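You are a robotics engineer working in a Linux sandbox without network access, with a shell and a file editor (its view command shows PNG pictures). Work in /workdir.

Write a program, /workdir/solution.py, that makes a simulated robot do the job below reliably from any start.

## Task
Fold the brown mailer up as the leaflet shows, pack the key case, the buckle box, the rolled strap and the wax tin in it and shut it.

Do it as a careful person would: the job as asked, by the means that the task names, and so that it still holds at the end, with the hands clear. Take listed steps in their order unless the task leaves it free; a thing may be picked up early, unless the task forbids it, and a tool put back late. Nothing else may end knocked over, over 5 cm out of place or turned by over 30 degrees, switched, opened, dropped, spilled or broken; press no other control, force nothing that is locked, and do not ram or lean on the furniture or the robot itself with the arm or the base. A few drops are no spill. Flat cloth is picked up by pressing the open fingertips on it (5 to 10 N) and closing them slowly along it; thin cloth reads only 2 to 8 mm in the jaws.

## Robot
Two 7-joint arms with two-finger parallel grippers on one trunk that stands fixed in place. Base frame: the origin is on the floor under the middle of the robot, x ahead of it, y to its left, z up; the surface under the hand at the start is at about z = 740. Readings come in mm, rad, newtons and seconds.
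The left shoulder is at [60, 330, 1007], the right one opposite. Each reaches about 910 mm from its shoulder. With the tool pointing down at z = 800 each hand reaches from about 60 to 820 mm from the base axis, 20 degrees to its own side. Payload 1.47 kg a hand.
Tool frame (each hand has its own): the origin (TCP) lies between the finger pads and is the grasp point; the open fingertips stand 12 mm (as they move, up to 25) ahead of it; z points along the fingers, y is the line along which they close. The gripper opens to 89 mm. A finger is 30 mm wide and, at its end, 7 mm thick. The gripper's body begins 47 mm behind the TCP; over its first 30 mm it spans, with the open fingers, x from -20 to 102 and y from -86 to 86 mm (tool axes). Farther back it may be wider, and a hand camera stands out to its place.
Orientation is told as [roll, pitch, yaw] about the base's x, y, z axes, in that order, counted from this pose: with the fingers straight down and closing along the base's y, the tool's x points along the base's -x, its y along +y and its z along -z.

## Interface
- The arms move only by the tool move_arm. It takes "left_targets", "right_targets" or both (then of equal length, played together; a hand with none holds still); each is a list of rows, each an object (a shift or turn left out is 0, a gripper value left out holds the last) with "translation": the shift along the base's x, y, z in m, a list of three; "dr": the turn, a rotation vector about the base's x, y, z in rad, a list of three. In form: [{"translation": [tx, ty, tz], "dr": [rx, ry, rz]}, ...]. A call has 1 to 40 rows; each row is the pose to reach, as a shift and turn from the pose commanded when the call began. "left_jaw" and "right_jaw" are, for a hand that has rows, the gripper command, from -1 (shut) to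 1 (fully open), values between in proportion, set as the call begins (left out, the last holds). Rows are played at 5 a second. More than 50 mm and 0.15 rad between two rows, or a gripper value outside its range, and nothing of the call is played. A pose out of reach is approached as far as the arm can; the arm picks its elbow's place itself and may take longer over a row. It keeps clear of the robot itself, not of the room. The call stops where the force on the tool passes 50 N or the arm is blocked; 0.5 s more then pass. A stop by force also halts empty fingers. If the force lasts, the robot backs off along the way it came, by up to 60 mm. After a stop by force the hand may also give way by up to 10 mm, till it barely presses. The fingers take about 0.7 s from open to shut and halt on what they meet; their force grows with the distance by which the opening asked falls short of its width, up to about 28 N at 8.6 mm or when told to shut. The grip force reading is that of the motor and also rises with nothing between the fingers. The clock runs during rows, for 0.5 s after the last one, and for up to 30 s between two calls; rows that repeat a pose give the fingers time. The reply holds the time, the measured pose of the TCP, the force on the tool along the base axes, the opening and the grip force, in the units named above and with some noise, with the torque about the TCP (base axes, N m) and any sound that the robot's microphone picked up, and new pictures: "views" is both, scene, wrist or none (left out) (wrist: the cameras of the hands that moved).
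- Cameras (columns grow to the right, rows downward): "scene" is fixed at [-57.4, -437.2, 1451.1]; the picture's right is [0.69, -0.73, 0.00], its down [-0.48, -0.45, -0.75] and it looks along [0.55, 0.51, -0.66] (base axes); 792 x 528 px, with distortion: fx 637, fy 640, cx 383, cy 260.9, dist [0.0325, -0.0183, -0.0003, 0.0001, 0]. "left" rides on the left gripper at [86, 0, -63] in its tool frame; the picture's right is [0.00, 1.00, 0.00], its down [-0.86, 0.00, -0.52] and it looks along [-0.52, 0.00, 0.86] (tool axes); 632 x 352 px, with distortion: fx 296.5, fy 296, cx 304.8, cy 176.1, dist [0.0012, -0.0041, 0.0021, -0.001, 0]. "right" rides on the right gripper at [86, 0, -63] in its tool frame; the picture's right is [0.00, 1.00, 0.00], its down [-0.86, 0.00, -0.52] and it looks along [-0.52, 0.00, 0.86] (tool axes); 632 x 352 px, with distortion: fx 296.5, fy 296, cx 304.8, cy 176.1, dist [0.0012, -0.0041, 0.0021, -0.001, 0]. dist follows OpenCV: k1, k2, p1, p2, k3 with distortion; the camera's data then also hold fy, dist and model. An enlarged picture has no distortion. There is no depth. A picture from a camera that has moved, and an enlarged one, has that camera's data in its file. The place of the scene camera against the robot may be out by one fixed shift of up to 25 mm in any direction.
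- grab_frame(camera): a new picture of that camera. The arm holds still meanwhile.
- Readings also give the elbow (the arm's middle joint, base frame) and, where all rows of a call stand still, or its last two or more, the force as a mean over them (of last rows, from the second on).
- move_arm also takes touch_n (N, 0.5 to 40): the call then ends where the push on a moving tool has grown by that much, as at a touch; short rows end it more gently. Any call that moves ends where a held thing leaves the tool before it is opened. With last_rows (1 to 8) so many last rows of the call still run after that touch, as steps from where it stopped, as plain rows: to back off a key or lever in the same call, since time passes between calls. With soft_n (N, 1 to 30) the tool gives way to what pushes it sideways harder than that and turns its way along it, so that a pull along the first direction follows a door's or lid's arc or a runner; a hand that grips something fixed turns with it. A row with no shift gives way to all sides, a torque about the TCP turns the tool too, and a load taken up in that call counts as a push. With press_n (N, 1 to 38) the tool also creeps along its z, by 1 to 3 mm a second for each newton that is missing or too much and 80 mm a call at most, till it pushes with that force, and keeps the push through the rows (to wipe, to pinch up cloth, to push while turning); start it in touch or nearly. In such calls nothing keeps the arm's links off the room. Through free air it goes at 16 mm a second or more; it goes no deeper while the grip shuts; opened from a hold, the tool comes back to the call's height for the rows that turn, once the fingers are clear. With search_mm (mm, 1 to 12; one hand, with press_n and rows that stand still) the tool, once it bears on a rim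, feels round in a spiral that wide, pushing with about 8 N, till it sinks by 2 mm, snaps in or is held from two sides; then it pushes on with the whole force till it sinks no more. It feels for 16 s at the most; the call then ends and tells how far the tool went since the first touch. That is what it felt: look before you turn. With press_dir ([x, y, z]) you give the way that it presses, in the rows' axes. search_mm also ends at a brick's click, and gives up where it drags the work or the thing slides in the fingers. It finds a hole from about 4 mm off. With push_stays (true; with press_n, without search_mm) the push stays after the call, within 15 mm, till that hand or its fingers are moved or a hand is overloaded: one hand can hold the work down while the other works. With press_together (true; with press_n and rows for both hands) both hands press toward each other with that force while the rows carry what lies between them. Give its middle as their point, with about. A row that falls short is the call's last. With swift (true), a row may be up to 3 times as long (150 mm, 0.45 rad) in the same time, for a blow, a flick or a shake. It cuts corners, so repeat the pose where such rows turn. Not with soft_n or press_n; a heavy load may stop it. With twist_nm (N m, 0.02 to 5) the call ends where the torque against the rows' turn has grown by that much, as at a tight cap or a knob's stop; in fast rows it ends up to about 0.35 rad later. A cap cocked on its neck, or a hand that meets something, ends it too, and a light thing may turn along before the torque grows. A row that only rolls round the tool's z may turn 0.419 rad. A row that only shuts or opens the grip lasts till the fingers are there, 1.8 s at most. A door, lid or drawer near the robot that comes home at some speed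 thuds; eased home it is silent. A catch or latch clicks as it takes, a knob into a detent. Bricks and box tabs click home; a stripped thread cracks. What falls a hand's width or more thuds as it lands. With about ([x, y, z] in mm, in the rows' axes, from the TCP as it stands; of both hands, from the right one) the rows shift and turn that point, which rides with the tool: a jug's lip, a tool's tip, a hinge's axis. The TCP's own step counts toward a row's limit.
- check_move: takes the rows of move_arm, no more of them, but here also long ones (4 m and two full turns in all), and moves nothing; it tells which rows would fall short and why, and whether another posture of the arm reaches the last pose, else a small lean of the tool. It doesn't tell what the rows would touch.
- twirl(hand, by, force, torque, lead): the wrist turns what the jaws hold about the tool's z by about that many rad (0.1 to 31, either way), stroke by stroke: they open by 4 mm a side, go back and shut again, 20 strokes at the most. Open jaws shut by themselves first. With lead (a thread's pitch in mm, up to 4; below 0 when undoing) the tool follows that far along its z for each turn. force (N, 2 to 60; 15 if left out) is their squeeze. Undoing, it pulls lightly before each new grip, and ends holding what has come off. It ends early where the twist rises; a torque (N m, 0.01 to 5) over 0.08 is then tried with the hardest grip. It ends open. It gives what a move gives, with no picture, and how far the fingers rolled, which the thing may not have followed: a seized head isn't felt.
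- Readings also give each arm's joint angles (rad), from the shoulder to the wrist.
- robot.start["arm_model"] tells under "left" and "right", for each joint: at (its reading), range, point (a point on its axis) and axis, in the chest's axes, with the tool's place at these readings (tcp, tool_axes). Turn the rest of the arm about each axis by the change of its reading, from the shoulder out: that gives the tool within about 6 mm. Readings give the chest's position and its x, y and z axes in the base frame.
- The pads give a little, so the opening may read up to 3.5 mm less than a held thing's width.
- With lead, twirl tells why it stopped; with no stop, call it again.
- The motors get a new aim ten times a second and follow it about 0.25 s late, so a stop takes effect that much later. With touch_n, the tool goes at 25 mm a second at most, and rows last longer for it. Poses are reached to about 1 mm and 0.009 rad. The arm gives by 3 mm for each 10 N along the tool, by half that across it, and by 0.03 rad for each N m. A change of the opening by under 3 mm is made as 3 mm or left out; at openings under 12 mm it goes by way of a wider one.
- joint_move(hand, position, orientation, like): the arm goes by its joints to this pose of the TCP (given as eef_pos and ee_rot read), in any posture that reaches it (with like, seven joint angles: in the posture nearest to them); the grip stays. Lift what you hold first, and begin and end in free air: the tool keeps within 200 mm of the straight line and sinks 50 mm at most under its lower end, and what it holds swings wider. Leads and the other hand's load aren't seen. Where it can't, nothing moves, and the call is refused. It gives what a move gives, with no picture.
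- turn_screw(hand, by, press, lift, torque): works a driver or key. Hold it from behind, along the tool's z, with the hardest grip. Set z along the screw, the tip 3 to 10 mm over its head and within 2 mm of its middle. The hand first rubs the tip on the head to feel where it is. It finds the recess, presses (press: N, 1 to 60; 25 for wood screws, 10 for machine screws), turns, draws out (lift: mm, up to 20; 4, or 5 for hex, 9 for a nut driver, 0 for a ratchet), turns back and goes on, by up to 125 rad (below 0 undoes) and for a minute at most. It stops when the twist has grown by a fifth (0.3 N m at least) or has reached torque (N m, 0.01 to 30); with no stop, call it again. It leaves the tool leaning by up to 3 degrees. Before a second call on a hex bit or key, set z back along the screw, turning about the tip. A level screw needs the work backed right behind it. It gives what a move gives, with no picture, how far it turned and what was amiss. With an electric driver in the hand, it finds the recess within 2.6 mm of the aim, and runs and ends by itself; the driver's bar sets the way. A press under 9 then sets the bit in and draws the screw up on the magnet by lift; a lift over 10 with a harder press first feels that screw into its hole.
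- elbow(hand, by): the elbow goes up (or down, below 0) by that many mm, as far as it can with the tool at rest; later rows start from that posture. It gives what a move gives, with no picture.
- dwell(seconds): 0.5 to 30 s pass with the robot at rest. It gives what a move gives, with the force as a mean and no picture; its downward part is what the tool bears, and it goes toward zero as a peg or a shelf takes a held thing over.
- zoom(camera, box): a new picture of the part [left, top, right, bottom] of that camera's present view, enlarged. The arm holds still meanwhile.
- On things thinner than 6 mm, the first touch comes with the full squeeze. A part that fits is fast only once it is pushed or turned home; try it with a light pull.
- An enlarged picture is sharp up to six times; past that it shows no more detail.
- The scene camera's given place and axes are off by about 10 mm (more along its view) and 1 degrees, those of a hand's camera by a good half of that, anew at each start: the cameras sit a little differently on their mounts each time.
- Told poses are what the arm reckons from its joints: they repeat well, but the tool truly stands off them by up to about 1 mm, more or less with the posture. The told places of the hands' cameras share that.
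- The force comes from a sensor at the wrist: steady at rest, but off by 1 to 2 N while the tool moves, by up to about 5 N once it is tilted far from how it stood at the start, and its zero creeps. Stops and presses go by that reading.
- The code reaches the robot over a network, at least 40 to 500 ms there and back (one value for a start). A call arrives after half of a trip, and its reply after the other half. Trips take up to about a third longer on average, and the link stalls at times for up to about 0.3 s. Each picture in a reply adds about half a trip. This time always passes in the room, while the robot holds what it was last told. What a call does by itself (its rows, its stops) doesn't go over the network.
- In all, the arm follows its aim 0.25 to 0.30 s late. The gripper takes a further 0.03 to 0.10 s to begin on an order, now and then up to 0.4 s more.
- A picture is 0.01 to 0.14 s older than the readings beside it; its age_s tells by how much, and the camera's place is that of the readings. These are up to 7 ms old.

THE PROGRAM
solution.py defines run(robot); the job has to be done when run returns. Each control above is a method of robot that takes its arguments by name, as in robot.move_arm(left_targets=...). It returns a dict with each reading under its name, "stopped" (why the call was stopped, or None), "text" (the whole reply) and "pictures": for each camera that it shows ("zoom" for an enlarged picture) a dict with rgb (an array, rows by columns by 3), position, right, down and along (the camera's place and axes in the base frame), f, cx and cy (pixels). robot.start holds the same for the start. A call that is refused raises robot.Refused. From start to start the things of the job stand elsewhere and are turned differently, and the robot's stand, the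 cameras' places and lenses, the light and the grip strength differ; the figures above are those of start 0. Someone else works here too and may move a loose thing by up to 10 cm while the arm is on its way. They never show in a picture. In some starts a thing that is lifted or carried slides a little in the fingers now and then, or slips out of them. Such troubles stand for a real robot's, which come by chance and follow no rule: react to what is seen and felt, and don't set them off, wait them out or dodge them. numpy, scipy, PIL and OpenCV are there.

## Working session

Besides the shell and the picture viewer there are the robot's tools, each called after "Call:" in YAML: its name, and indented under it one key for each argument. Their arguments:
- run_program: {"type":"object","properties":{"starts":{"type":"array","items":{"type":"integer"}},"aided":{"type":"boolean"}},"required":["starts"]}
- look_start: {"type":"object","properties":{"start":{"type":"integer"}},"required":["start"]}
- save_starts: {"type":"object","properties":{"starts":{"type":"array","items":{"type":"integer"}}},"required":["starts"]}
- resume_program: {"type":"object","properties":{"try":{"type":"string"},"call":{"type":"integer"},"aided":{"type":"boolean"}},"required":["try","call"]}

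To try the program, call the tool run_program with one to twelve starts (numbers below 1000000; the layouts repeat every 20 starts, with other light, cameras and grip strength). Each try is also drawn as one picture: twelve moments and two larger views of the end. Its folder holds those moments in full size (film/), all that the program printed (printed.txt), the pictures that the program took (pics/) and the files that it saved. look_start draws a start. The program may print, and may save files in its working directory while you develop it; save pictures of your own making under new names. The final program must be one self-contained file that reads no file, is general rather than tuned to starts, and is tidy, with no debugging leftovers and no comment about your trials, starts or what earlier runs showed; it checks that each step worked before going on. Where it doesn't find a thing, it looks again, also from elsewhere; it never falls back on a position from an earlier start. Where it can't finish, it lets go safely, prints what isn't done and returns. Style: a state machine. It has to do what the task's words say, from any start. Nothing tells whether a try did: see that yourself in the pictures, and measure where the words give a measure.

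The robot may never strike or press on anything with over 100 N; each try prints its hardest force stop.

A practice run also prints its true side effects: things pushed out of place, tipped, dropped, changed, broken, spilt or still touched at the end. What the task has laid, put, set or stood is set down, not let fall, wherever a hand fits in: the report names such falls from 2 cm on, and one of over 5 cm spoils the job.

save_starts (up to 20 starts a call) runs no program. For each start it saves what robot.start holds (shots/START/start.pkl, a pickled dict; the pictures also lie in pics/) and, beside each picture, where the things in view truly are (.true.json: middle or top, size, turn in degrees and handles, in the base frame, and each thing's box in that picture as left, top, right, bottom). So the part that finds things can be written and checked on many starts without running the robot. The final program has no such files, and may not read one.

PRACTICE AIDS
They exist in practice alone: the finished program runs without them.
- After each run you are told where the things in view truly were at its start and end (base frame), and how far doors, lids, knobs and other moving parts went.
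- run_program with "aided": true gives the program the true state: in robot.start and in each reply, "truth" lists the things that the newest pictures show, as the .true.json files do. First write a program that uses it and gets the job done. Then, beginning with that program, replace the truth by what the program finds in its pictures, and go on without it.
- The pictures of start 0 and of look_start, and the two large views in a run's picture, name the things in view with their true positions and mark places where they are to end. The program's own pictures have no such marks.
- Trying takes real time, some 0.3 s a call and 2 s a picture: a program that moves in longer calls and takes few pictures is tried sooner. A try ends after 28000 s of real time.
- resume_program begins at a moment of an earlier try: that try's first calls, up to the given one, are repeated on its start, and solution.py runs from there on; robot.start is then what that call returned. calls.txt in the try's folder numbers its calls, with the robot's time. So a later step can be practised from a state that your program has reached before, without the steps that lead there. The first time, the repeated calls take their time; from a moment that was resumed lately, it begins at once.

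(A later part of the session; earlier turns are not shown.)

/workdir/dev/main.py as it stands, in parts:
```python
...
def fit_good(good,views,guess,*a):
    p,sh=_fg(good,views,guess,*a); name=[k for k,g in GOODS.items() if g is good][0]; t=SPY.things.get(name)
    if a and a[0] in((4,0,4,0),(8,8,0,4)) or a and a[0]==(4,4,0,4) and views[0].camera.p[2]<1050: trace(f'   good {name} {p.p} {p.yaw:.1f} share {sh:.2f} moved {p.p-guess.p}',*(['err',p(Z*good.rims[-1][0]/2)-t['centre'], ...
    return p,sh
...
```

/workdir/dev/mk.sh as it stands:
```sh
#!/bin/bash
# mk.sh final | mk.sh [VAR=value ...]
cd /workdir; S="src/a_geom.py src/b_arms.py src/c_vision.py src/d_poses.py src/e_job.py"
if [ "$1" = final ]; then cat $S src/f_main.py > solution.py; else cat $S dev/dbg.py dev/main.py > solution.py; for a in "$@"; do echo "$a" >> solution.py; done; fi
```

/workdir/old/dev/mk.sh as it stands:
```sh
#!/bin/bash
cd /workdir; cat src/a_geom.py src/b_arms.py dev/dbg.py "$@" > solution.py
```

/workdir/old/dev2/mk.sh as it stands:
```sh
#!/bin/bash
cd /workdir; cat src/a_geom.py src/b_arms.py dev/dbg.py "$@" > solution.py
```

```bash
cd /workdir && cat src/a_geom.py src/b_arms.py
```

```text
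import re
from collections import Counter, namedtuple
from functools import cached_property, lru_cache, partial

import cv2
import numpy as np
from scipy.spatial.transform import Rotation

# ---------------------------------------------------------------- geometry
# Lengths are in mm and angles in degrees unless a name says otherwise.

X, Y, Z = np.eye(3)
LEFT, RIGHT = 1, -1
HAND = {LEFT: "left", RIGHT: "right"}
TOOL_DOWN = np.diag([-1.0, 1.0, -1.0])
TABLE = 740.0
SHOULDER = np.array([60.0, -330.0])  # the right one, from above


def vec(*values):
    return np.array(values, float)


def unit(v):
    return np.asarray(v, float) / np.linalg.norm(v)


def cos(degrees):
    return np.cos(np.radians(degrees))


def sin(degrees):
    return np.sin(np.radians(degrees))


def turn(axis, degrees):
    return cv2.Rodrigues(unit(axis) * np.radians(degrees))[0]


def lean(towards, degrees):
    """The vertical, leaned over towards a level direction."""
    return Z * cos(degrees) + unit(towards) * sin(degrees)


def sweep(first, last, step):
    """Evenly spaced values after `first`, up to and including `last`."""
    return np.linspace(first, last, max(1, int(np.ceil(abs(last - first) / step))) + 1)[1:]


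class Pose:
    """A rigid transform."""

    def __init__(self, p=(0, 0, 0), R=np.eye(3)):
        self.p, self.R = np.array(p, float), R

    def __matmul__(self, other):
        return Pose(self.p + self.R @ other.p, self.R @ other.R)

    def __call__(self, points):
        return np.asarray(points, float) @ self.R.T + self.p

    def __add__(self, shift):
        return Pose(self.p + shift, self.R)

    def __sub__(self, shift):
        return Pose(self.p - shift, self.R)

    def inverse(self):
        return Pose(-self.R.T @ self.p, self.R.T)

    def towards(self, other, part):
        R = Rotation.from_rotvec(part * Rotation.from_matrix(other.R @ self.R.T).as_rotvec()).as_matrix()
        return Pose(self.p + part * (other.p - self.p), R @ self.R)

    @property
    def yaw(self):
        return np.degrees(np.arctan2(self.R[1, 0], self.R[0, 0]))


def level_pose(x, y, z, yaw):
    return Pose((x, y, z), turn(Z, yaw))


def tip_reach(opening):
    """How far the fingertips stand ahead of the TCP."""
    return np.interp(opening, [0, 20, 30, 45, 60, 70, 80, 89], [24.6, 25.4, 25.1, 23.7, 21.2, 18.9, 15.8, 12.2])


def finger_corners(opening):
    """The corners of either finger, in the tool's frame."""
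    return [[(x, way * (opening / 2 + y), z) for x in (-17, 17) for y in (-1, 14) for z in (tip_reach(opening), -30)]
            for way in (1, -1)]


def fingers(point, back, camera, opening=0, finger=None):
    """The tool pose with the fingertips at `point`, the wrist towards `back` and the camera towards `camera`.

    `point` is midway between the tips or, where `finger` gives a direction, the inner edge of the tip on that side.
    """
    z = -unit(back)
    x = unit(camera - (camera @ z) * z)
    y = np.cross(z, x)
    across = 0 if finger is None else np.sign(finger @ y) * opening / 2
    return Pose(point - y * across - z * tip_reach(opening), np.column_stack([x, y, z]))


def viewing(target, back, camera, distance):
    """The tool pose whose camera looks at `target` from `distance` towards `back`, on the hand's side `camera`."""
    eye = fingers(target, back, camera).R
    R = eye @ turn(Y, 31.2)
    return Pose(target - eye[:, 2] * distance - R @ vec(86, 0, -63), R)


# ---------------------------------------------------------------- the mailer
# Its frame lies on the table under the middle of its floor, X towards the lid and Y to the left.

CARD = 3.0


def both_sides(half):
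    return half + [(x, -y) for x, y in reversed(half)]


def blank_panels():
    """name: (parent, outward direction, distance of the crease from the middle, outline in the flat blank)"""
    panels = {
        "floor": (None, None, 0, both_sides([(-64, 103), (64, 103)])),
        "front": ("floor", -X, 64, both_sides([(-64, 99.7), (-126.3, 99.7), (-126.3, 11), (-119, 7.8), (-115.5, 1)])),
        "back": ("floor", X, 64, both_sides([(64, 99.7), (127, 99.7)])),
        "lid": ("back", X, 127, both_sides([(127, 92), (252, 92)])),
        "tuck": ("lid", X, 252, both_sides([(252, 87), (286, 87), (294.5, 85.3), (301.5, 80.5), (306.3, 73.5),
                                            (308, 65)])),
    }
    ear = [(66.5, 100), (66.5, 156), (70, 159.5), (108.7, 159.4), (122.4, 134.2), (124.5, 100)]
    wing = [(128.5, 92), (131, 100), (135.3, 109.2), (142.6, 118.4), (152.7, 127.4), (165.6, 136.2), (182, 145.5),
            (225.4, 145.5), (244.5, 92)]
    inner = [(61, 173), (58, 233.5), (46, 233.5), (44.5, 236), (22.5, 236), (21, 233.5)]
    for side, name in HAND.items():
        def flap(parent, crease, outline, way=1):
            return parent, side * Y, crease, [(x * way, y * side) for x, y in outline]
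        panels[name + " front ear"] = flap("front", 100, ear, -1)
        panels[name + " back ear"] = flap("back", 100, ear)
        panels[name + " wing"] = flap("lid", 92, wing)
        panels[name + " outer"] = flap("floor", 103, [(-65, 103), (-65, 166), (65, 166), (65, 103)])
        panels[name + " top"] = flap(name + " outer", 166, [(-61, 166), (-61, 173), (61, 173), (61, 166)])
        panels[name + " inner"] = flap(name + " top", 173, inner + [(-x, y) for x, y in reversed(inner)])
    return panels


PANELS = blank_panels()


def folded(name, angles):
    """Where a panel's points go, from their place in the flat blank, with the creases at these angles."""
    parent, outward, crease, _ = PANELS[name]
    if parent is None:
        return Pose()
    R = turn(vec(outward[1], -outward[0], 0), angles.get(name, 0.0))
    pivot = outward * crease + Z * CARD / 2
    return folded(parent, angles) @ Pose(pivot - R @ pivot, R)


# ---------------------------------------------------------------- the goods
# radius: of the corners; rims: (height, inset) of the rims of the coloured part; spot: where it is lowered into the box
# (x, y, yaw); end: where it is then slid to, clear of the tuck and where the open hand would not fit (x, y);
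# grip: the fingertips' height.

BOARD = TABLE + 9
Good = namedtuple("Good", "length width radius rims spot end grip colour")
GOODS = {
    "key case": Good(75, 50, 8, ((3, 1.5), (12, 0), (19, 4)), (15, -26, 0), (15, -58), 4,
                     lambda v: ((v.red > 16) | (v.warmth > 60)) & (v.red < 34) & (v.yellow > 3) & (v.yellow < 20)),
    "buckle box": Good(60, 40, 2, ((4, 0), (20, 0)), (-15, 30, 0), (-15, 63), 4,
                       lambda v: (abs(v.red) < 3) & (abs(v.yellow - 1.5) < 4) & (v.light > 0.8)),
    "rolled strap": Good(52, 52, 26, ((1, 0), (20, 0)), (28, 14, -20), (28, 14), 4,
                         lambda v: (v.red > 25) & (v.yellow < 2)),
    "wax tin": Good(44, 44, 22, ((11, 1), (18, 1)), (-24, 5, 0), (-15, 5), 8,
                    lambda v: (v.yellow > 2) & ((v.yellow - v.red > 23) & (v.red < -12) | (v.red * v.light < -16)
                                                | (v.red < -4) & (v.light > 1.65))),
}


def rims(good):
    """Points round the coloured part of a thing, in its own frame."""
    ring = np.array([(cos(a), sin(a), 0) for a in np.arange(7.5, 360, 15)])
    centres = np.sign(ring) * (vec(good.length, good.width, 0) / 2 - good.radius)
    return np.vstack([centres + ring * (good.radius - inset) + Z * height for height, inset in good.rims])


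def footprint(good):
    """Closely spaced points round a thing's foot."""
    ring = rims(good._replace(rims=((0, 0),)))
    return np.vstack(np.linspace(ring, np.roll(ring, 1, axis=0), 8))

# ---------------------------------------------------------------- the arms


class Trouble(Exception):
    """A step did not work."""


def tool_pose(reply, side):
    R = Rotation.from_euler("xyz", reply[HAND[side] + "_ee_rot"]).as_matrix()
    return Pose(reply[HAND[side] + "_eef_pos"], R @ TOOL_DOWN)


class ArmModel:
    """One arm's kinematics, used to ask for a posture with the elbow upright."""

    def __init__(self, start, side):
        model = start["arm_model"][HAND[side]]
        chest = Pose(start["chest position"], np.array(start["chest axes"], float).T)
        self.at, self.range = np.array(model["at"]), np.array(model["range"])
        self.range[3, 0] = 0.3  # never quite stretched
        self.points, self.axes = chest(model["point"]), np.array(model["axis"]) @ chest.R.T
        self.axes /= np.linalg.norm(self.axes, axis=1)[:, None]
        self.tool = chest @ Pose(model["tcp"], Rotation.from_matrix(np.array(model["tool_axes"]).T).as_matrix())

    def forward(self, joints):
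        """The tool's pose and its Jacobian (lengths in units of 300 mm)."""
        moved, points, axes = Pose(), [], []
        turns = Rotation.from_rotvec(self.axes * (joints - self.at)[:, None]).as_matrix()
        for point, axis, R in zip(self.points, self.axes, turns):
            points.append(moved(point))
            axes.append(moved.R @ axis)
            moved = moved @ Pose(point - R @ point, R)
        tool = moved @ self.tool
        return tool, np.hstack([np.cross(axes, tool.p - np.array(points)) / 300, axes]).T

    @staticmethod
    def strain(joints):
        """How far each joint is from where it leaves the arm most freedom."""
        return joints * vec(0, 0, 0.7, 0, 0.3, 0, 0) + 2 * np.eye(7)[6] * (joints[6] - np.clip(joints[6], -2.2, 2.2))

    def solve(self, goal, joints, relax=0):
        """The joints that reach `goal`, after `relax` steps of easing the posture, and by how much they miss it."""
        for count in range(relax + 8):
            tool, J = self.forward(joints)
            error = np.append((goal.p - tool.p) / 300, Rotation.from_matrix(goal.R @ tool.R.T).as_rotvec())
            inverse = J.T @ np.linalg.inv(J @ J.T + 1e-4 * np.eye(6))
            change = inverse @ error - (count < relax) * 0.6 * (np.eye(7) - inverse @ J) @ self.strain(joints)
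            joints = np.clip(joints + change * min(1, 0.4 / (np.abs(change).max() + 1e-9)),
                             self.range[:, 0] + 0.05, self.range[:, 1] - 0.05)
        return joints, 300 * np.linalg.norm(error)

    def posture(self, pose, then):
        """Joints for `pose` from which a straight move to `then` ends in an easy posture."""
        found = [self.solve(then, vec(0.6, 0.1, 0, 1.6, 0, 1.3, roll), 50) for roll in (-2.5, 0, 2.5)]
        joints = min(found, key=lambda f: f[1] + np.abs(self.strain(f[0])).sum())[0]
        for part in sweep(0, 1, 0.125):
            joints = self.solve(then.towards(pose, part), joints)[0]
        return joints


class Arms:
    """Moves the hands. Poses and forces are told in `frame`, which follows the mailer."""

    ROWS = 40
    MOST_LAG = 24  # an arm that yields much more than this counts as blocked
    JOINT_GIVE = vec(0.9, 0.85, 1.45, 1.3, 0.5, 1.5, 4) / 1000  # rad per N m

    def __init__(self, robot):
        self.robot = robot
        self.last = robot.start
        self.frame = Pose()
        self.clicks = 0
        self.aim = {side: self.pose(side) for side in HAND}
        self.model = {side: ArmModel(robot.start, side) for side in HAND}

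    def note(self, reply):
        self.last = reply
        self.clicks += str(reply.get("heard")).count("click")

    def reframe(self, frame):
        self.aim = {side: frame.inverse() @ self.frame @ pose for side, pose in self.aim.items()}
        self.frame = frame

    def read(self, side, name):
        return self.last[f"{HAND[side]}_{name}"]

    def pose(self, side):
        return self.frame.inverse() @ tool_pose(self.last, side)

    def force(self, side):
        return np.array(self.last.get(f"{HAND[side]}_mean force", self.read(side, "force"))) @ self.frame.R

    def opening(self, side):
        return self.read(side, "gripper_width")

    def settle(self, side):
        """Takes the measured pose for the commanded one; right where the hand bears no load."""
        self.aim[side] = self.pose(side)

    def bearing(self, side, pose, force):
        """The pose to command so that the yielding arm stands at `pose` with its fingertips exerting `force`."""
        along = pose.R[:, 2]
        J = self.model[side].forward(np.array(self.read(side, "joint angles")))[1]
        J = np.vstack([0.3 * self.frame.R.T @ J[:3], self.frame.R.T @ J[3:]])
        give = J @ (self.JOINT_GIVE * (J.T @ np.append(force, np.cross(0.024 * along, force))))
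        shift = 1000 * give[:3] + 0.14 * force + 0.16 * along * (along @ force)
        return Pose(pose.p + shift, Rotation.from_rotvec(give[3:]).as_matrix() @ pose.R)

    def press(self, side, pose, force):
        """Sets the fingertips down at `pose` from just above it and makes them exert `force`."""
        self.move({side: [pose + Z * 12, pose + Z * 3]}, hold=1)
        force = force * min(1, self.MOST_LAG / (np.linalg.norm(self.bearing(side, pose, force).p - pose.p) + 1e-9))
        free = self.force(side)
        self.move({side: self.bearing(side, pose, 0.8 * force)}, step=5, hold=1)
        self.move({side: self.bearing(side, self.aim[side], force + self.force(side) - free)}, step=5, hold=1)
        if (free - self.force(side)) @ force < 0.4 * force @ force:
            raise Trouble(f"the {HAND[side]} hand found nothing to press on")

    def grip(self, sides, thinnest, thickest):
        """Shuts the fingers and checks what is between them."""
        self.move({side: self.aim[side] for side in sides}, dict.fromkeys(sides, 0), hold=3)
        for side in sides:
            if not thinnest < self.opening(side) < thickest:
                raise Trouble(f"the {HAND[side]} hand holds {self.opening(side):.1f} mm")

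    def open(self, side, opening):
        self.move({side: self.aim[side]}, {side: opening}, hold=2)

    def dwell(self, seconds):
        self.note(self.robot.dwell(seconds=seconds))

    def swing_to(self, side, pose, then):
        """Goes to a pose in free air by the joints, in a posture fit for working at `then`."""
        pose, then = self.frame @ pose, self.frame @ then
        self.note(self.robot.joint_move(
            hand=HAND[side], position=pose.p.tolist(), like=self.model[side].posture(pose, then).tolist(),
            orientation=Rotation.from_matrix(pose.R @ TOOL_DOWN).as_euler("xyz").tolist()))
        self.settle(side)

    def move(self, ways, jaws=None, step=40.0, hold=0, carrying=False, **options):
        """Plays `ways` (side: a pose, or a list of poses) with rows of at most `step` mm and `hold` rows at rest."""
        ways = {side: way if isinstance(way, list) else [way] for side, way in ways.items()}
        rows = {side: [] for side in ways}
        at = {side: self.aim[side] for side in ways}
        legs = max(map(len, ways.values()))
        for leg in range(legs):
            goal = {side: way[min(leg, len(way) - 1)] for side, way in ways.items()}
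            need = [max(np.linalg.norm(goal[side].p - at[side].p) / step,
                        Rotation.from_matrix(goal[side].R @ at[side].R.T).magnitude() / 0.14) for side in ways]
            count = max(1, int(np.ceil(max(need) - 1e-6)))
            pause = int(count > 1 and step > 20 and leg + 1 < legs)  # lets the lagging arm reach a corner
            for side in ways:
                rows[side] += [at[side].towards(goal[side], (row + 1) / count) for row in range(count)]
                rows[side] += [goal[side]] * pause
            at = goal
        for side in ways:
            rows[side] += [at[side]] * hold
        first, count = 0, len(rows[side])
        while first < count:
            aims = dict(self.aim)
            self.play({side: way[first:first + self.ROWS] for side, way in rows.items()}, jaws or {}, options)
            stopped = self.last["stopped"]
            if stopped and "held thing left" in stopped and not carrying:
                # Card that brushed both fingers was taken for a load: take up the rows and the pushes again.
                first += int(re.search(r"row (\d+)", stopped).group(1)) - 1
                for side in HAND:
                    way = rows.get(side, [aims[side]] * count)
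                    rows[side] = [self.aim[side].towards(way[first], part / 4) for part in (1, 2, 3)] + way[first:]
                first, count = 0, len(rows[side])
            elif stopped:
                break
            else:
                first += self.ROWS

    def play(self, rows, jaws, options):
        call = dict(options)
        for side, way in rows.items():
            start = self.aim[side]
            call[HAND[side] + "_targets"] = [
                {"translation": (self.frame.R @ (pose.p - start.p) / 1000).tolist(),
                 "dr": (self.frame.R @ Rotation.from_matrix(pose.R @ start.R.T).as_rotvec()).tolist()} for pose in way]
            if side in jaws:
                call[HAND[side] + "_jaw"] = float(np.clip(jaws[side] / 44.5 - 1, -1, 1))
        self.note(self.robot.move_arm(**call))
        for side, way in rows.items():
            self.aim[side] = way[-1]
            short = f"{HAND[side]} hand out of reach" in self.last["text"]
            if short and np.linalg.norm(self.pose(side).p - way[-1].p) > 2:
                self.settle(side)
        if self.last["stopped"]:
            for side in HAND:
                self.settle(side)
```

```bash
cd /workdir && cat src/d_poses.py; cat dev/res.py; cat dev/dbg.py
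```

```text
# ---------------------------------------------------------------- where the hands go
# Tool poses in the mailer's frame. `angle` is that of the crease being folded.

PRY_OPENING = 60


def lowest(pose):
    """The height of the lowest corner of the closed fingertips."""
    return pose([(a * x, b * y, tip_reach(0) - z) for a in (1, -1) for b in (1, -1)
                 for x, y, z in ((15.5, 7, 0), (8.5, 13, 8))])[:, 2].min()


def standing(x, y, towards, tilt, camera):
    """Closed fingers that stand on the flat card."""
    pose = fingers(vec(x, y, 0), lean(towards, tilt), camera)
    return pose + Z * (CARD - lowest(pose))


def touching(panel, point, back, camera):
    """Closed fingers whose tips touch the outside of a panel at a point of the blank."""
    pose = fingers(panel(point), back, camera)
    across = pose.R[:, :2]
    return pose - across @ (vec(15.5, 8) * np.tanh(3 * panel.R[:, 2] @ across))


def above(pose, height=130):
    return pose + Z * max(0, height - pose.p[2])


def aside(side, pose):
    """Where a hand that is turned like `pose` is well clear of the mailer."""
    return Pose((-30, side * 270, above(pose).p[2] + 40), pose.R)


def post(side):
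    """From where a hand's camera sees the whole mailer."""
    return viewing(vec(20, 0, 20), lean(vec(-0.15, side, 0), 40), side * Y, 440)


def in_notch(side, gap, height):
    """Closed fingers in one of two opposite notches of the flat blank."""
    return fingers(vec(side * (80.5 + gap), side * (166.5 + gap), height), Z, X)


def on_floor(side):
    return standing(-3, side * 50, side * Y, 20, side * Y)


def at_wing_edge(angle, radius=171, under=0, tilt=6):
    """One finger at the far edge of the left wing, which lifts the lid and the back wall, or `under` mm past it."""
    slant = turn(Z, np.degrees(np.arctan(0.355 * max(cos(angle), 0))))
    point = vec(64 + radius * cos(angle) + 1.5 * sin(angle), 116, 1.5 + radius * sin(angle) - 1.5 * cos(angle))
    back = turn(X, -np.interp(angle, [20, 70], [0, 15])) @ lean(slant @ X, tilt)
    return fingers(point - back * under, back, slant @ Y, PRY_OPENING, slant @ X)


def behind_lid(angle, radius=170):
    """The same finger wedged under the wing's edge."""
    return at_wing_edge(angle, radius, np.interp(angle, [1, 8.5, 20, 100], [0, 22, 22, 16]),
                        np.interp(angle, [10, 40, 90, 150], [22, 15, 6, 14]))


def at_front_edge(angle, radius=62, under=0, tilt=7):
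    """One finger at the free edge of the front wall, or `under` mm past it."""
    wall = vec(-cos(angle), 0, sin(angle))
    point = vec(-64, 62, 1.5) + wall * radius - 1.5 * vec(sin(angle), 0, cos(angle))
    back = turn(X, np.interp(angle, [30, 90], [0, 10])) @ lean(-X, tilt)
    return fingers(point - (back if angle < 90 + tilt else wall) * under, back, -Y, PRY_OPENING, -X)


def on_front_wall(angle):
    return touching(folded("front", {"front": angle}), vec(-117, 62, 0), turn(X, 10) @ lean(-X, 20), -Y)


def on_ear(side, wall, wall_angle, angle, radius=42, gap=0):
    ear, back = f"{HAND[side]} {wall} ear", wall == "back"
    panel = folded(ear, {wall: wall_angle, ear: angle})
    out = turn(Z, side * back * np.interp(angle, [40, 130], [0, 32])) @ (side * Y)
    point = vec(76 if back else -82, side * (100 + radius), -gap)
    pose = touching(panel, point, lean(out, 33), out)
    pose.p[2] = fingers(panel(point), lean(out, 33), out).p[2]
    return pose + Z * max(0, 7 - lowest(pose))


def over_ear(side, wall, angle, gap=0):
    """Closed fingers on the upper edge of an ear that is folded in; pressing it down draws its wall upright."""
    ear, way = f"{HAND[side]} {wall} ear", 1 if wall == "back" else -1
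    point = folded(ear, {wall: angle, ear: 84})(vec(way * (117.5 + gap), side * 142.5, 1.5))
    return fingers(point, lean(-X, 18), side * Y) + Z * (2.5 if wall == "back" else 4)


def astride_front(side):
    """Fingers that pinch the front wall, right down to the floor."""
    return fingers(vec(-64.3, side * 57, 4.5), turn(Y, -5) @ lean(-side * Y, 6), -side * Y)


def at_side_edge(side, angle):
    """Closed fingers at the front edge of a side flap."""
    return fingers(vec(-75.5, side * (103 + 102 * cos(angle)), 102 * sin(angle)), Z, X)


def across_side(side, out, height, tilt=0, opening=0, finger=None, pitch=17):
    """Fingers that close across a side wall."""
    return fingers(vec(-30, side * out, height), turn(X, -side * tilt) @ lean(-X, pitch), X, opening, finger)


def under_side(side, angle, radius=113):
    return across_side(side, 107 + radius * cos(angle) + 9 * sin(angle), 1.5 + radius * sin(angle) - 9 * cos(angle),
                       35, 0, -side * Y, np.interp(angle, [20, 70], [0, 17]))


def rolling(side, angle, opening, tilt, outer=86):
    """Open fingers, the inner one on the inner wall, which has been rolled over by `angle`."""
    name, half = HAND[side], (angle + 90 - outer) / 2
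    panel = folded(name + " inner", {name + " outer": outer, name + " top": half, name + " inner": half})
    R, normal = across_side(side, 0, 0, tilt).R, panel.R[:, 2]
    inward = R[:, 1] * np.sign(R[:, 1] @ (-side * Y))
    point = panel(vec(0, side * 219, -15.5 * abs(R[:, 0] @ normal) - max(0, 7 * inward @ normal)))
    return across_side(side, side * point[1], point[2], tilt, opening, -side * Y)


def on_side_wall(side):
    return fingers(vec(-35, side * 99.5, 68.5), lean(-X, 10), side * Y)


def before_lid(angle):
    """Closed fingers at the inside of the upright lid."""
    return fingers(lid_panel("lid", angle)(vec(272, -50, CARD + 7)), lean(-X, 35), -Y)


def on_good(good):
    """The grip on a thing, in its own frame; it leans away from the lid the more, the nearer the thing goes to it."""
    pitch = np.interp(good.spot[0], [-10, 27], [0, 17])
    return fingers(vec(0, 0, good.grip + 15.5 * sin(pitch)), lean(-X, pitch), -X, good.width)


def beside_good(good, y, height):
    """Fingers that push a thing along the box's floor, when its middle is at `y`."""
    pitch = np.interp(good.end[0], [-15, 15], [0, 12])
    y -= np.sign(good.end[1]) * (good.width / 2 + 15.5)
    return fingers(vec(good.end[0], y, height + 15 * sin(pitch)), lean(-X, pitch), Y, 16)


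def lid_panel(name, lid, angle=0):
    return folded(name, {name: angle, "back": 89.6, "lid": lid})


def on_wing(side, angle, lid=0, tilt=2, out=0):
    back = X * cos(tilt) + side * Y * sin(tilt)
    return lid_panel(HAND[side] + " wing", lid, angle) @ fingers(vec(213, side * 125, 1.5) + back * out, back, -side * Y)


def on_lid(angle, radius, y, gap=0):
    back = lean(X, np.interp(angle, [45, 70], [15, 0]))
    return touching(lid_panel("lid", angle), vec(127 + radius, y, -gap), back, -Y)


def behind_box(gap=0):
    return fingers(vec(80.5 + gap, -25, 42), turn(X, -33) @ lean(X, 12), X, 56)


def on_tuck(lid, angle, out=0):
    """Fingers that pinch the tuck from its right end."""
    return lid_panel("tuck", lid, angle) @ fingers(vec(293, -62 - out, 1.5), -Y, -X)


def astride_tuck(lid, angle, radius, opening=54):
    """Open fingers astride the tuck's crease: one tip on the tuck at `radius`, the other on the lid."""
    extra = CARD / 2 * np.tan(np.radians(angle / 2))
    along = np.sqrt(opening ** 2 - ((radius + extra) * sin(angle)) ** 2) - (radius + extra) * cos(angle) - extra
    front = lid_panel("tuck", lid, angle)(vec(252 + radius, -25, 0))
    rear = lid_panel("lid", lid)(vec(252 - along, -25, 0))
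    return fingers((front + rear) / 2, np.cross(rear - front, Y), -Y, opening)


# Where the mailer is worked on: the place wished for (x, y, yaw), how readily it yields below and above that, the
# points that sweep the table on the way there, those that need free room there and those that must be over the table.
Station = namedtuple("Station", "place below above sweeps needs on_table")


def station(place, below, above, panels, hands, on_table):
    sweeps = np.vstack([RIMS[name][0] for name in PANELS if any(word in name for word in panels)])
    hands, on_table = (np.array([(x, y, 0) for x, y in points], float) for points in (hands, on_table))
    return Station(vec(*place), vec(*below), vec(*above), sweeps, np.vstack([sweeps, hands]), on_table)


FOR_WALLS = station((440, 205, 18), (6, 14, 2), (20, 12, 2), PANELS, [(265, 130), (250, 160)], [(-130, 45), (-130, 80)])
FOR_SIDES = station((470, 210, 18), (8, 10, 1.5), (6, 10, 1.2), ("floor", "outer", "inner"),
                    both_sides([(-50, 255), (-10, 255), (-100, 195), (-100, 215)]), both_sides([(-85, 205)]))
FOR_LID = station((500, 150, 22), (8, 6, 1), (6, 6, 1), ("floor",), both_sides([(210, 60)]), both_sides([(-64, 103)]))
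# res.py RUN 'state name' [k-th] -> prints call number, appends RESUME to solution.py
import sys,pickle,glob,cv2,numpy as np
run=sorted(glob.glob('/workdir/runs/%s*'%sys.argv[1]))[-1]; D=pickle.load(open(run+'/looks.pkl','rb'))
d=[s for s in D['snaps'] if sys.argv[2] in s['tag']][int(sys.argv[3]) if len(sys.argv)>3 else 0]
d['room']=[np.round(cv2.resize(a,(80,60),interpolation=cv2.INTER_AREA)).astype(int).tolist() for a in D['room']]
open('/workdir/solution.py','a').write('RESUME=%r\n'%d); print(run.split('/')[-1],'call',d['n'],d['tag'])

# ---- development aids
import pickle, time, traceback
np.set_printoptions(precision=1, suppress=True, linewidth=200)
def trace(*a):
    with open('trace.txt','a') as f: print(*a,file=f)
def tname(n):
    n=n.replace('brown mailer ','')
    if n in('front wall','back wall'): return n.split()[0]
    if 'tuck' in n: return 'tuck'
    return n.replace(' lid wing',' wing').replace(' outer wall',' outer').replace(' wall top',' top').replace(' inner wall',' inner')
def abbr(k): return ''.join(w[0] for w in k.split()).upper() if ' ' in k else k
class Spy:
    """wraps the robot, logs every call"""
    def __init__(s,robot,n=0):
        s.r=robot; s.start=robot.start; s.Refused=robot.Refused; s.log=[]; s.ang={}; s.box=None; s.things={}; s.n=n; s.tag=''; s.line=(0,); s.job=None; s.t=0; s.shorts=[]
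        s.note(robot.start,'start')
    def dump(s): pickle.dump(s.log,open('log.pkl','wb'))
    def note(s,r,what):
        old=dict(s.things)
        for t in r.get('truth',[]):
            if t['name']=='brown mailer': s.box=t
            elif 'now' in t: s.ang[tname(t['name'])]=t['now']
            else: s.things[t['name']]=t
        for k,t in s.things.items():
            if k in old and 'centre' in t and np.abs(np.subtract(t['centre'],old[k]['centre'])).max()>3 and not(s.job and s.job.held==k): trace('   MOVED',k,old[k]['centre'],'->',t['centre'],t.get('yaw'),t.get('tilt'))
        if 'left_eef_pos' not in r: return
        s.t=r['t']; j=s.job
        e={k:v for k,v in r.items() if k not in('pictures','truth','arm_model')}; e.update(ang=dict(s.ang),box=s.box,things=dict(s.things),n=s.n,tag=s.tag,what=what,belief=(j.mailer.place,j.mailer.angles) if j and j.mailer else None)
        s.log.append(e)
        if s.n%25==0: s.dump()
        M=j.arms.frame.R if j else np.eye(3)
        f=lambda h:' '.join('%.0f'%v for v in np.array(r.get(h+'_mean force',r[h+'_force']))@M)
        prev=s.log[-2]['ang'] if len(s.log)>1 else {}
        ch=' '.join(f"{abbr(k)}={v:.0f}" for k,v in s.ang.items() if abs(v-prev.get(k,0))>1.5)
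        bx=f"({s.box['centre'][0]:.0f},{s.box['centre'][1]:.0f},{s.box['centre'][2]-741.5:.0f}) {s.box['yaw']+90:.0f}/{s.box['tilt']}" if s.box else ''
        ex=[l for l in r['text'].split('\n') if any(k in l for k in('out of reach','sound','heard','click','thud'))]
        if any('out of reach' in e for e in ex): s.shorts.append((s.n,s.tag))
        line=(ch,bx,[np.round(np.array(r[h+'_force'])/3).tolist()+[round(r[h+'_gripper_width']/2)] for h in('left','right')]); same=line[1:]==s.line[1:] and not ch; s.line=line
        if not same or ex or r.get('stopped'):
            trace(f"{s.n} t{r['t']:.0f} L[{f('left')}]w{r['left_gripper_width']:.0f} R[{f('right')}]w{r['right_gripper_width']:.0f} {bx} {ch}",*(['STOP',r['stopped'][:90]] if r.get('stopped') else []),*[e.replace('out of reach, approached as far as the arm can','SHORT')[:170] for e in ex])
    def place(s): return vec(s.box['centre'][0],s.box['centre'][1],(s.box['yaw']+270)%360-180)
    def __getattr__(s,name):
        f=getattr(s.r,name)
        def g(**k):
            s.n+=1
            r=f(**k)
            if name!='check_move': s.note(r,name)
            return r
        return g
```

```bash
cd /workdir && sed -i 's/name=\[k for k,g in GOODS.items() if g is good\]\[0\]/name=[k for k,g in GOODS.items() if g.colour is good.colour][0]/' dev/main.py && dev/mk.sh "STOP='fold the wings in'" && python3 dev/res.py 072_start107 'pack the key' 1; python3 dev/res.py 072_start107 'pack the key' 0 ; cat src/c_vision.py
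```

```text
072_start107 call 442 pack the key case
072_start107 call 410 pack the key case

# ---------------------------------------------------------------- seeing


class View:
    """A picture, its camera and the colour of each pixel as hue shares that hardly change with the light."""

    def __init__(self, name, picture, mount=np.zeros(6)):
        self.name, self.mount = name, mount
        axes = np.column_stack([picture["right"], picture["down"], picture["along"]])
        self.told = Pose(picture["position"], Rotation.from_matrix(axes).as_matrix())
        self.correct(mount)
        self.focus = vec(picture["f"], picture.get("fy", picture["f"]))
        self.middle, self.dist = vec(picture["cx"], picture["cy"]), picture.get("dist", np.zeros(5))
        rgb = cv2.GaussianBlur(picture["rgb"].astype(np.float32), (0, 0), 0.7)
        red, green, blue = np.moveaxis(rgb, 2, 0)
        total, self.warmth = red + green + blue + 1, red - green
        self.red, self.yellow, self.light = 100 * self.warmth / total, 100 * (green - blue) / total, total / 260
        self.lit = total > 75
        table = self.lit & (abs(self.red + 10.5) < 6) & (abs(self.yellow - 6) < 7)
        if table.mean() > 0.05:  # the green table serves as a colour card
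            self.red -= np.median(self.red[table]) + 10.5
            self.yellow -= np.median(self.yellow[table]) - 6
            self.light /= np.median(self.light[table])
        card = self.lit & (self.red > 2.5) & (self.red < 15) & (self.yellow > 4.5) & (self.yellow < 15)
        table = self.lit & (abs(self.red + 10.5) < 5.5) & (abs(self.yellow - 6) < 5.5)
        self.kind = card.astype(np.float32) - table  # 1 card, -1 table, 0 anything else

    def correct(self, error):
        """Corrects the camera's told place by a shift and a turn in its own axes."""
        self.camera = self.told @ Pose(error[:3], cv2.Rodrigues(np.radians(error[3:]))[0])

    def project(self, points):
        seen = self.camera.inverse()(points)
        flat = np.clip(seen[..., :2] / np.maximum(seen[..., 2:], 5), -6, 6)
        r2 = np.minimum((flat ** 2).sum(-1, keepdims=True), 2)
        k1, k2, p1, p2, k3 = self.dist
        skew = 2 * flat * (flat @ vec(p2, p1))[..., None] + r2 * vec(p2, p1)
        return (flat * (1 + r2 * (k1 + r2 * (k2 + r2 * k3))) + skew) * self.focus + self.middle

    def outline(self, points):
        return cv2.convexHull(self.project(points).astype(np.float32))[:, 0]

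    def cover(self, outlines):
        """The pixels that polygons cover."""
        mask = np.zeros(self.kind.shape, np.uint8)
        for outline in outlines:
            cv2.fillPoly(mask, [np.round(outline * 8).astype(np.int32)], 1, shift=3)
        return mask


def sample(image, pixels):
    pixels = pixels.astype(np.float32)
    return cv2.remap(image, pixels[..., 0], pixels[..., 1], cv2.INTER_LINEAR, borderValue=0)


def climb(score, start, steps, halvings):
    """The values near `start` with the highest score, by steps along each of them in turn."""
    best, top, steps = np.array(start, float), score(np.array(start, float)), np.diag(steps).astype(float)
    for _ in range(halvings + 1):
        gained = True
        while gained:
            gained = False
            for step in (*steps, *-steps):
                while step.any() and (value := score(best + step)) > top:
                    best, top, gained = best + step, value, True
        steps /= 2
    return best, top


class TableMap:
    """A grid over the table, 4 mm to a cell."""

    CELL = 4.0
    CORNER = vec(60, -560)
    SHAPE = (240, 320)

    @classmethod
    def points(cls, height):
        cells = np.moveaxis(np.indices(cls.SHAPE), 0, -1)
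        return np.dstack([cells * cls.CELL + cls.CORNER, np.full(cls.SHAPE, height)])

    @classmethod
    def cells(cls, points):
        """The (column, row) of each point."""
        return ((points[..., :2] - cls.CORNER) / cls.CELL)[..., ::-1]

    @classmethod
    def kinds(cls, views):
        """What each view shows at each cell."""
        return np.array([sample(view.kind, view.project(cls.points(TABLE))) for view in views])

    @classmethod
    def hull(cls, region):
        if not region.any():
            raise Trouble("the table is not to be seen")
        outline = cv2.convexHull(np.argwhere(region)[:, ::-1].astype(np.int32))
        return cv2.fillConvexPoly(np.zeros(cls.SHAPE, np.uint8), outline, 1)

    @classmethod
    def table(cls, views):
        """The cells between those that the views show as table."""
        return cls.hull(cv2.blur(cls.kinds(views).sum(0), (9, 9)) < -0.8)

    @classmethod
    def peak(cls, values):
        return vec(*np.unravel_index(values.argmax(), values.shape)) * cls.CELL + cls.CORNER


def rim_samples(outline, spacing=7):
    """Points along a panel's outline, and the outward direction at each."""
    corners = np.array([(x, y, 0) for x, y in outline], float)
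    ends = np.roll(corners, -1, axis=0)
    way = np.sign(np.cross(corners, ends)[:, 2].sum())
    points, normals = [], []
    for a, b in zip(corners, ends):
        count = int(np.linalg.norm(b - a) / spacing)
        points += [a + (b - a) * (k + 0.5) / count for k in range(count)]
        normals += [way * np.cross(unit(b - a), Z)] * count
    return np.array(points), np.array(normals)


RIMS = {name: rim_samples(panel[3]) for name, panel in PANELS.items()}
FACES = {name: np.array([[(x, y, z) for x, y in panel[3]] for z in (0, CARD)]) for name, panel in PANELS.items()}


class Mailer:
    """Where the mailer is (x, y, yaw) and how far its creases are folded."""

    def __init__(self, place, angles):
        self.place, self.angles = np.array(place, float), dict(angles)
        self.frame = level_pose(*self.place[:2], TABLE, self.place[2])

    def changed(self, angles):
        return Mailer(self.place, {**self.angles, **angles})

    def moved(self, place):
        return Mailer(place, self.angles)

    def loose(self):
        """The creases that stand free, and by how many degrees each may be off."""
        play = {name: 4 for name, angle in self.angles.items() if abs(angle) > 3}
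        if "back" in play or "lid" in play:
            play.update(dict.fromkeys(("back", "lid", "tuck", "left wing", "right wing"), 4))
        for name in HAND.values():
            if self.angles[name + " inner"] > 85:
                play = {crease: off for crease, off in play.items() if not crease.startswith(name) or "wing" in crease}
                play.update(front=1, back=1)
        return play

    @cached_property
    def panels(self):
        return {name: self.frame @ folded(name, self.angles) for name in PANELS}

    def cover(self, view):
        faces = [face for name, pose in self.panels.items() for face in pose(FACES[name])]
        return view.cover(np.split(view.project(np.vstack(faces)), np.cumsum([len(face) for face in faces])[:-1]))

    def overlap(self, views):
        """The card that this shape covers in the pictures less the bare table that it covers, in pixels."""
        return sum(float(view.kind[self.cover(view) > 0].sum()) for view in views)

    def misfit(self, views):
        """The share of bare table among the pixels that this shape covers, give or take a few mm."""
        nudged = [self.moved(self.place + (x, y, 0)) for x in (-3, 3) for y in (-3, 3)]
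        kinds = np.concatenate([view.kind[np.all([shape.cover(view) for shape in nudged], axis=0)] for view in views])
        return (np.sum(kinds < 0) + 100) / (np.sum(kinds != 0) + 100)

    def edges(self, view, reach):
        """Points of the outline against the table: (panel, point in the blank, outward in the picture, pixel seen)."""
        cover, steps, found = self.cover(view).astype(np.float32), np.arange(-reach - 3, reach + 3.1, 0.5), []
        for name, pose in self.panels.items():
            points, normals = RIMS[name]
            eye = pose.inverse()(view.camera.p) - points
            # Where the dark cut edge shows, the outline seems to lie halfway down it.
            points = points + Z * CARD * np.where((eye * normals).sum(1) > 0, 0.5, eye[:, 2] > 0)[:, None]
            pixels = view.project(pose(points))
            along = view.project(pose(points + np.cross(normals, Z))) - pixels
            out = along[:, ::-1] * vec(1, -1) / (np.linalg.norm(along, axis=1, keepdims=True) + 1e-9)
            covered = sample(cover, pixels[:, None] + out[:, None] * vec(-4, -2, 2, 4)[:, None])
            way = covered @ vec(0.5, 0.5, -0.5, -0.5)
            line = pixels[:, None] + (out * np.sign(way)[:, None])[:, None] * steps[:, None]
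            warmth, kind = sample(view.warmth, line), sample(view.kind, line)
            fall = (warmth[:, 3:-9] - warmth[:, 9:-3]) * (kind[:, 1:-11] > 0.5) * (kind[:, 12:] < -0.5)
            for row in np.flatnonzero((np.abs(way) > 0.9) & (fall.max(1) > 8)):
                near = slice(fall[row].argmax() + 2, fall[row].argmax() + 11)
                slope = np.maximum(-np.diff(warmth[row, near]), 0) ** 2
                offset = (steps[near][1:] - 0.5) @ slope / slope.sum()
                normal = out[row] * np.sign(way[row])
                found.append((name, points[row], normal, pixels[row] + normal * offset))
        return found


def fit(mailer, views, mounts=None, reaches=(14, 6, 3, 2)):
    """Fits the mailer's place, its loose creases and, if given, the cameras' `mounts` to the outlines seen.

    Each view may be off a little more, as the arm is. Returns the mailer and how unsure its place is, in mm.
    """
    loose = mailer.loose()
    cameras, first = list(mounts or ()), 3 + len(loose)
    start = np.concatenate([mailer.place, [mailer.angles[name] for name in loose],
                            np.zeros(6 * len(views) + 6 * len(cameras))])
    doubt = vec(10, 10, 3, *loose.values(), *([0.6] * 3 + [0.1] * 3) * len(views),
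                *([5] * 3 + [0.5] * 3) * len(cameras))

    @lru_cache(maxsize=4)
    def shape(*values):
        return mailer.moved(values[:3]).changed(dict(zip(loose, values[3:])))

    def apply(values):
        errors = values[first:].reshape(-1, 6)
        if cameras:
            mounts.update(zip(cameras, errors[len(views):]))
        for view, error in zip(views, errors):
            view.correct(error + (mounts[view.name] if cameras else view.mount))
        return shape(*values[:first])

    def misses(values):
        poses = np.array([np.column_stack([pose.R, pose.p]) for pose in apply(values).panels.values()])
        return np.concatenate([((view.project(np.einsum("nij,nj->ni", poses[panel], points)) - seen) * out).sum(1)
                               for view, panel, points, out, seen in matches])

    values, spread = start.copy(), doubt
    for reach in reaches:
        matches = []
        for view in views:
            if found := apply(values).edges(view, reach):
                names, points, out, seen = zip(*found)
                matches.append((view, [list(PANELS).index(name) for name in names],
                                np.column_stack([points, np.ones(len(points))]), np.array(out), np.array(seen)))
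        if not matches:
            break
        miss = misses(values)
        J = np.column_stack([(misses(values + 0.01 * step) - miss) / 0.01 for step in np.diag(doubt)])
        change = np.zeros(len(values))
        for _ in range(8):
            weight = 1 / (1 + ((miss + J @ change) / (reach / 3)) ** 2)
            covariance = np.linalg.inv(J.T @ (J * weight[:, None]) + np.eye(len(values)))
            change = -covariance @ (J.T @ (miss * weight) + (values - start) / doubt)
        values, spread = values + change * doubt, np.sqrt(np.diag(covariance)) * doubt
    return apply(values), max(spread[:3] * vec(1, 1, 2.5))


def search(mailer, views, step):
    """Slides and turns the mailer's shape to where it covers most card."""
    return mailer.moved(climb(lambda place: mailer.moved(place).overlap(views), mailer.place,
                              (step, step, step / 4), int(np.log2(step / 2)))[0])


def find_blank(views):
    """The flat blank's rough place, from no more than the pictures."""
    card = np.clip(TableMap.kinds(views).sum(0), -0.3, 1) * TableMap.table(views)
    middle = TableMap.peak(cv2.GaussianBlur(card, (0, 0), 110 / TableMap.CELL))
    flat = dict.fromkeys(PANELS, 0.0)
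    guesses = [Mailer((*middle - 57 * vec(cos(yaw), sin(yaw)), yaw), flat) for yaw in range(-180, 180, 15)]
    guesses.sort(key=lambda guess: -guess.overlap(views))
    return max((search(guess, views, 32) for guess in guesses[:3]), key=lambda guess: guess.overlap(views))


class Room:
    """How far each spot on the table is from anything that stands on it, and from its front edge."""

    def __init__(self, views, blank):
        bare = TableMap.kinds(views).min(0) < -0.9
        free = bare.astype(np.uint8)
        for name, pose in blank.panels.items():
            outline = np.round(TableMap.cells(pose(FACES[name][0]))).astype(np.int32)
            cv2.polylines(cv2.fillPoly(free, [outline], 1), [outline], True, 1, 3)
        labels = cv2.connectedComponents(cv2.morphologyEx(free, cv2.MORPH_CLOSE, np.ones((3, 3))))[1]
        self.free = free = labels == labels[tuple(TableMap.cells(blank.frame.p).astype(int)[::-1])]
        inland = np.cumsum(TableMap.hull(bare & free), axis=0)
        self.clear, self.inland = self.depth(free | (inland < 8)), self.depth(inland > 0)

    @staticmethod
    def depth(region):
        """How deep each cell lies in the region; below zero outside it."""
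        inside, outside = (cv2.distanceTransform(part.astype(np.uint8), cv2.DIST_L2, 5) for part in (region, ~region))
        return (inside - outside) * TableMap.CELL

    def behind(self, view):
        """The pixels that have free table for their backdrop."""
        pixels = np.moveaxis(np.indices(view.kind.shape)[::-1], 0, -1)
        rays = np.dstack([(pixels - view.middle) / view.focus, np.ones(view.kind.shape)]) @ view.camera.R.T
        spots = view.camera.p + rays * (TABLE - view.camera.p[2]) / np.minimum(rays[..., 2:], -0.05)
        return sample(self.free.astype(np.float32), TableMap.cells(spots)) > 0.5

    def choose(self, start, station):
        """The place near the station's own that has the room it needs, also on the way there from `start`."""
        def lack(depth, place, points):
            cells = TableMap.cells(level_pose(*place[:2], TABLE, place[2])(points))
            return max(0, 15 - sample(depth, cells[None]).min()) ** 2

        def score(place):
            off = (place - station.place) / np.where(place < station.place, station.below, station.above)
            return -(off @ off + lack(self.inland, place, station.on_table) + lack(self.clear, place, station.needs)
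                     + sum(lack(self.clear, start + (place - start) * part, station.sweeps) / 4 for part in (.3, .5, .7)))

        return max((climb(score, first, (16, 16, 4), 3) for first in (station.place, start)), key=lambda f: f[1])[0]


def good_pixels(good, view):
    """1 where the picture shows the thing's colour or its print, -1 elsewhere, 0 where it is too dark to tell."""
    mask = cv2.morphologyEx((view.lit & good.colour(view)).astype(np.uint8), cv2.MORPH_OPEN, np.ones((3, 3)))
    for outline in cv2.findContours(mask, cv2.RETR_EXTERNAL, cv2.CHAIN_APPROX_SIMPLE)[0]:
        cv2.fillConvexPoly(mask, cv2.convexHull(outline), 1)
    return np.where(mask, 1, -1.0 * view.lit).astype(np.float32)


def fit_good(good, views, guess, steps):
    """The pose near `guess` (by x, y, z and yaw) that fits the thing's outlines, and the least share that agrees."""
    pixels, points = [good_pixels(good, view) for view in views], rims(good)

    def covered(values):
        pose = guess @ level_pose(*values)
        for view, image in zip(views, pixels):
            outline = view.outline(pose(points))
            yield image[view.cover([outline]) > 0].sum(), cv2.contourArea(outline) + 1

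    steps = vec(*steps) * vec(1, 1, 1, good.length != good.width)
    values = climb(lambda values: sum(hits for hits, _ in covered(values)), np.zeros(4), steps, 4)[0]
    return guess @ level_pose(*values), min(hits / area for hits, area in covered(values))


def round_about(good, pose, view, image):
    """The mean of an image of the view just round a thing."""
    inner, outer = (view.cover([view.outline(pose(rims(good) * vec(size, size, 1)))]) for size in (1.2, 1.7))
    return image[outer > inner].sum() / (np.sum(outer > inner) + 1)


def place_good(good, views, guess):
    """The same for a thing that lies on the board or on the bare table."""
    pose = fit_good(good, views, guess, (8, 8, 0, 8))[0]
    level = TABLE if round_about(good, pose, views[0], views[0].kind) < -0.4 else BOARD
    return fit_good(good, views, pose + Z * (level - pose.p[2]), (4, 4, 0, 4))


def find_good(good, view, near):
    """The pose of a thing on the table or the board, from one picture of the region `near` it, or None."""
    points, pixels = TableMap.points(BOARD + 15), good_pixels(good, view)
    seen = np.maximum(sample(pixels, view.project(points)), 0) * TableMap.table([view])
    blob = np.subtract(*(cv2.GaussianBlur(seen, (0, 0), size / TableMap.CELL) for size in (12, 30)))
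    blob *= np.exp(-(np.linalg.norm(points[..., :2] - near[:2], axis=2) / 300) ** 2)
    for _ in range(3):
        spot = TableMap.peak(blob)
        fits = [place_good(good, [view], level_pose(*spot, BOARD, yaw))
                for yaw in ((0, 60, 120) if good.length != good.width else (0,))]
        pose, share = max(fits, key=lambda f: f[1])
        if share > 0.6 and round_about(good, pose, view, pixels) < -0.6 and np.linalg.norm(pose.p[:2] - spot) < 30:
            return pose
        blob[np.linalg.norm(points[..., :2] - spot, axis=2) < 45] = 0
    return None
```

```bash
cd /workdir && dev/mk.sh "STOP='fold the wings in'" && python3 dev/res.py 072_start107 'pack the key' 1
```

```text
072_start107 call 442 pack the key case
```

Call:
resume_program:
  try: "072_start107"
  call: 442
  aided: true

```text
start 107: the program ran to its end; ended at 1148 s after 106 calls; force stops 0; side effects: none; picture: runs/073_start107/film.png
truly, at the start (base frame, mm): brown mailer middle [381.0, 316.0, 741.0], turned -76.0 degrees; key case middle [564.0, -195.0, 758.0], turned -159.0 degrees; brown mailer inside top [385.0, 317.0, 743.0], turned -76.0 degrees; buckle box middle [533.0, -109.0, 759.0], turned -159.0 degrees; rolled strap middle [442.0, -143.0, 759.0], turned -159.0 degrees; wax tin middle [470.0, -231.0, 758.0], turned -159.0 degrees; brown mailer right back ear middle [503.0, 213.0, 741.0], turned to 0.0 degrees (shut 90.0, open 0.0); brown mailer right outer wall middle [413.0, 185.0, 741.0], turned to 0.0 degrees (shut 90.0, open 0.0); spares board middle [505.0, -162.0, 744.0], turned -159.0 degrees; brown mailer back wall middle [474.0, 338.0, 741.0], turned to -0.0 degrees (shut 90.0, open 0.0); brown mailer right wall top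 middle [421.0, 151.0, 741.0], turned to 0.0 degrees (shut 90.0, open 0.0); brown mailer right lid wing middle [593.0, 249.0, 741.0], turned to 0.0 degrees (shut 90.0, open 0.0); brown mailer right inner wall middle [429.0, 117.0, 741.0], turned to 0.0 degrees (shut 90.0, open 0.0); brown mailer lid middle [565.0, 361.0, 741.0], turned to 0.0 degrees (shut 90.0, open 0.0); brown mailer right front ear middle [320.0, 169.0, 741.0], turned to -0.0 degrees (shut 90.0, open 0.0); brown mailer front wall middle [288.0, 293.0, 741.0], turned to 0.0 degrees (shut 90.0, open 0.0)
truly, at the end (base frame, mm): brown mailer middle [500.0, 148.0, 741.0], turned -68.0 degrees; key case middle [539.0, 101.0, 752.0], turned 23.0 degrees; brown mailer inside top [504.0, 150.0, 743.0], turned -68.0 degrees; buckle box middle [465.0, 204.0, 753.0], turned 22.0 degrees; rolled strap middle [524.0, 172.0, 753.0], turned -142.0 degrees; wax tin middle [484.0, 147.0, 752.0], turned -107.0 degrees; brown mailer lid middle [568.0, 176.0, 866.0], turned to -6.8 degrees (shut 90.0, open 0.0); brown mailer tuck flap middle [580.0, 180.0, 956.0], turned to -1.3 degrees (shut 90.0, open 0.0); brown mailer left wall top middle [463.0, 241.0, 804.0], turned to 90.7 degrees (shut 90.0, open 0.0); brown mailer front wall middle [441.0, 125.0, 773.0], turned to 89.5 degrees (shut 90.0, open 0.0); brown mailer left lid wing middle [525.0, 283.0, 868.0], turned to 1.0 degrees (shut 90.0, open 0.0); brown mailer back wall middle [560.0, 172.0, 773.0], turned to 89.2 degrees (shut 90.0, open 0.0); brown mailer right wall top middle [538.0, 55.0, 805.0], turned to 88.1 degrees (shut 90.0, open 0.0); brown mailer left inner wall middle [464.0, 238.0, 773.0], turned to 88.7 degrees (shut 90.0, open 0.0);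 brown mailer left outer wall middle [462.0, 245.0, 773.0], turned to 89.6 degrees (shut 90.0, open 0.0); brown mailer left front ear middle [430.0, 228.0, 772.0], turned to 89.6 degrees (shut 90.0, open 0.0)
truly, parts that move: brown mailer right back ear turns from 90 (shut) to 0 (open) degrees: 0 at the start, -1.5 to 137.2 on the way, 89.6 at the end; brown mailer right outer wall turns from 90 (shut) to 0 (open) degrees: 0 at the start, 0 to 90.4 on the way, 89.6 at the end; brown mailer back wall turns from 90 (shut) to 0 (open) degrees: -0 at the start, -0 to 101.6 on the way, 89.2 at the end; brown mailer right wall top turns from 90 (shut) to 0 (open) degrees: 0 at the start, -0.7 to 99.5 on the way, 88.1 at the end; brown mailer right lid wing turns from 90 (shut) to 0 (open) degrees: 0 at the start, 0 to 0 on the way, 0 at the end; brown mailer right inner wall turns from 90 (shut) to 0 (open) degrees: 0 at the start, -0.1 to 110 on the way, 91.3 at the end; brown mailer lid turns from 90 (shut) to 0 (open) degrees: 0 at the start, -18.5 to 14.7 on the way, -6.8 at the end; brown mailer right front ear turns from 90 (shut) to 0 (open) degrees: -0 at the start, -33.2 to 139.6 on the way, 89.6 at the end
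end fold the wings in call 548 t 1147 shorts []
```

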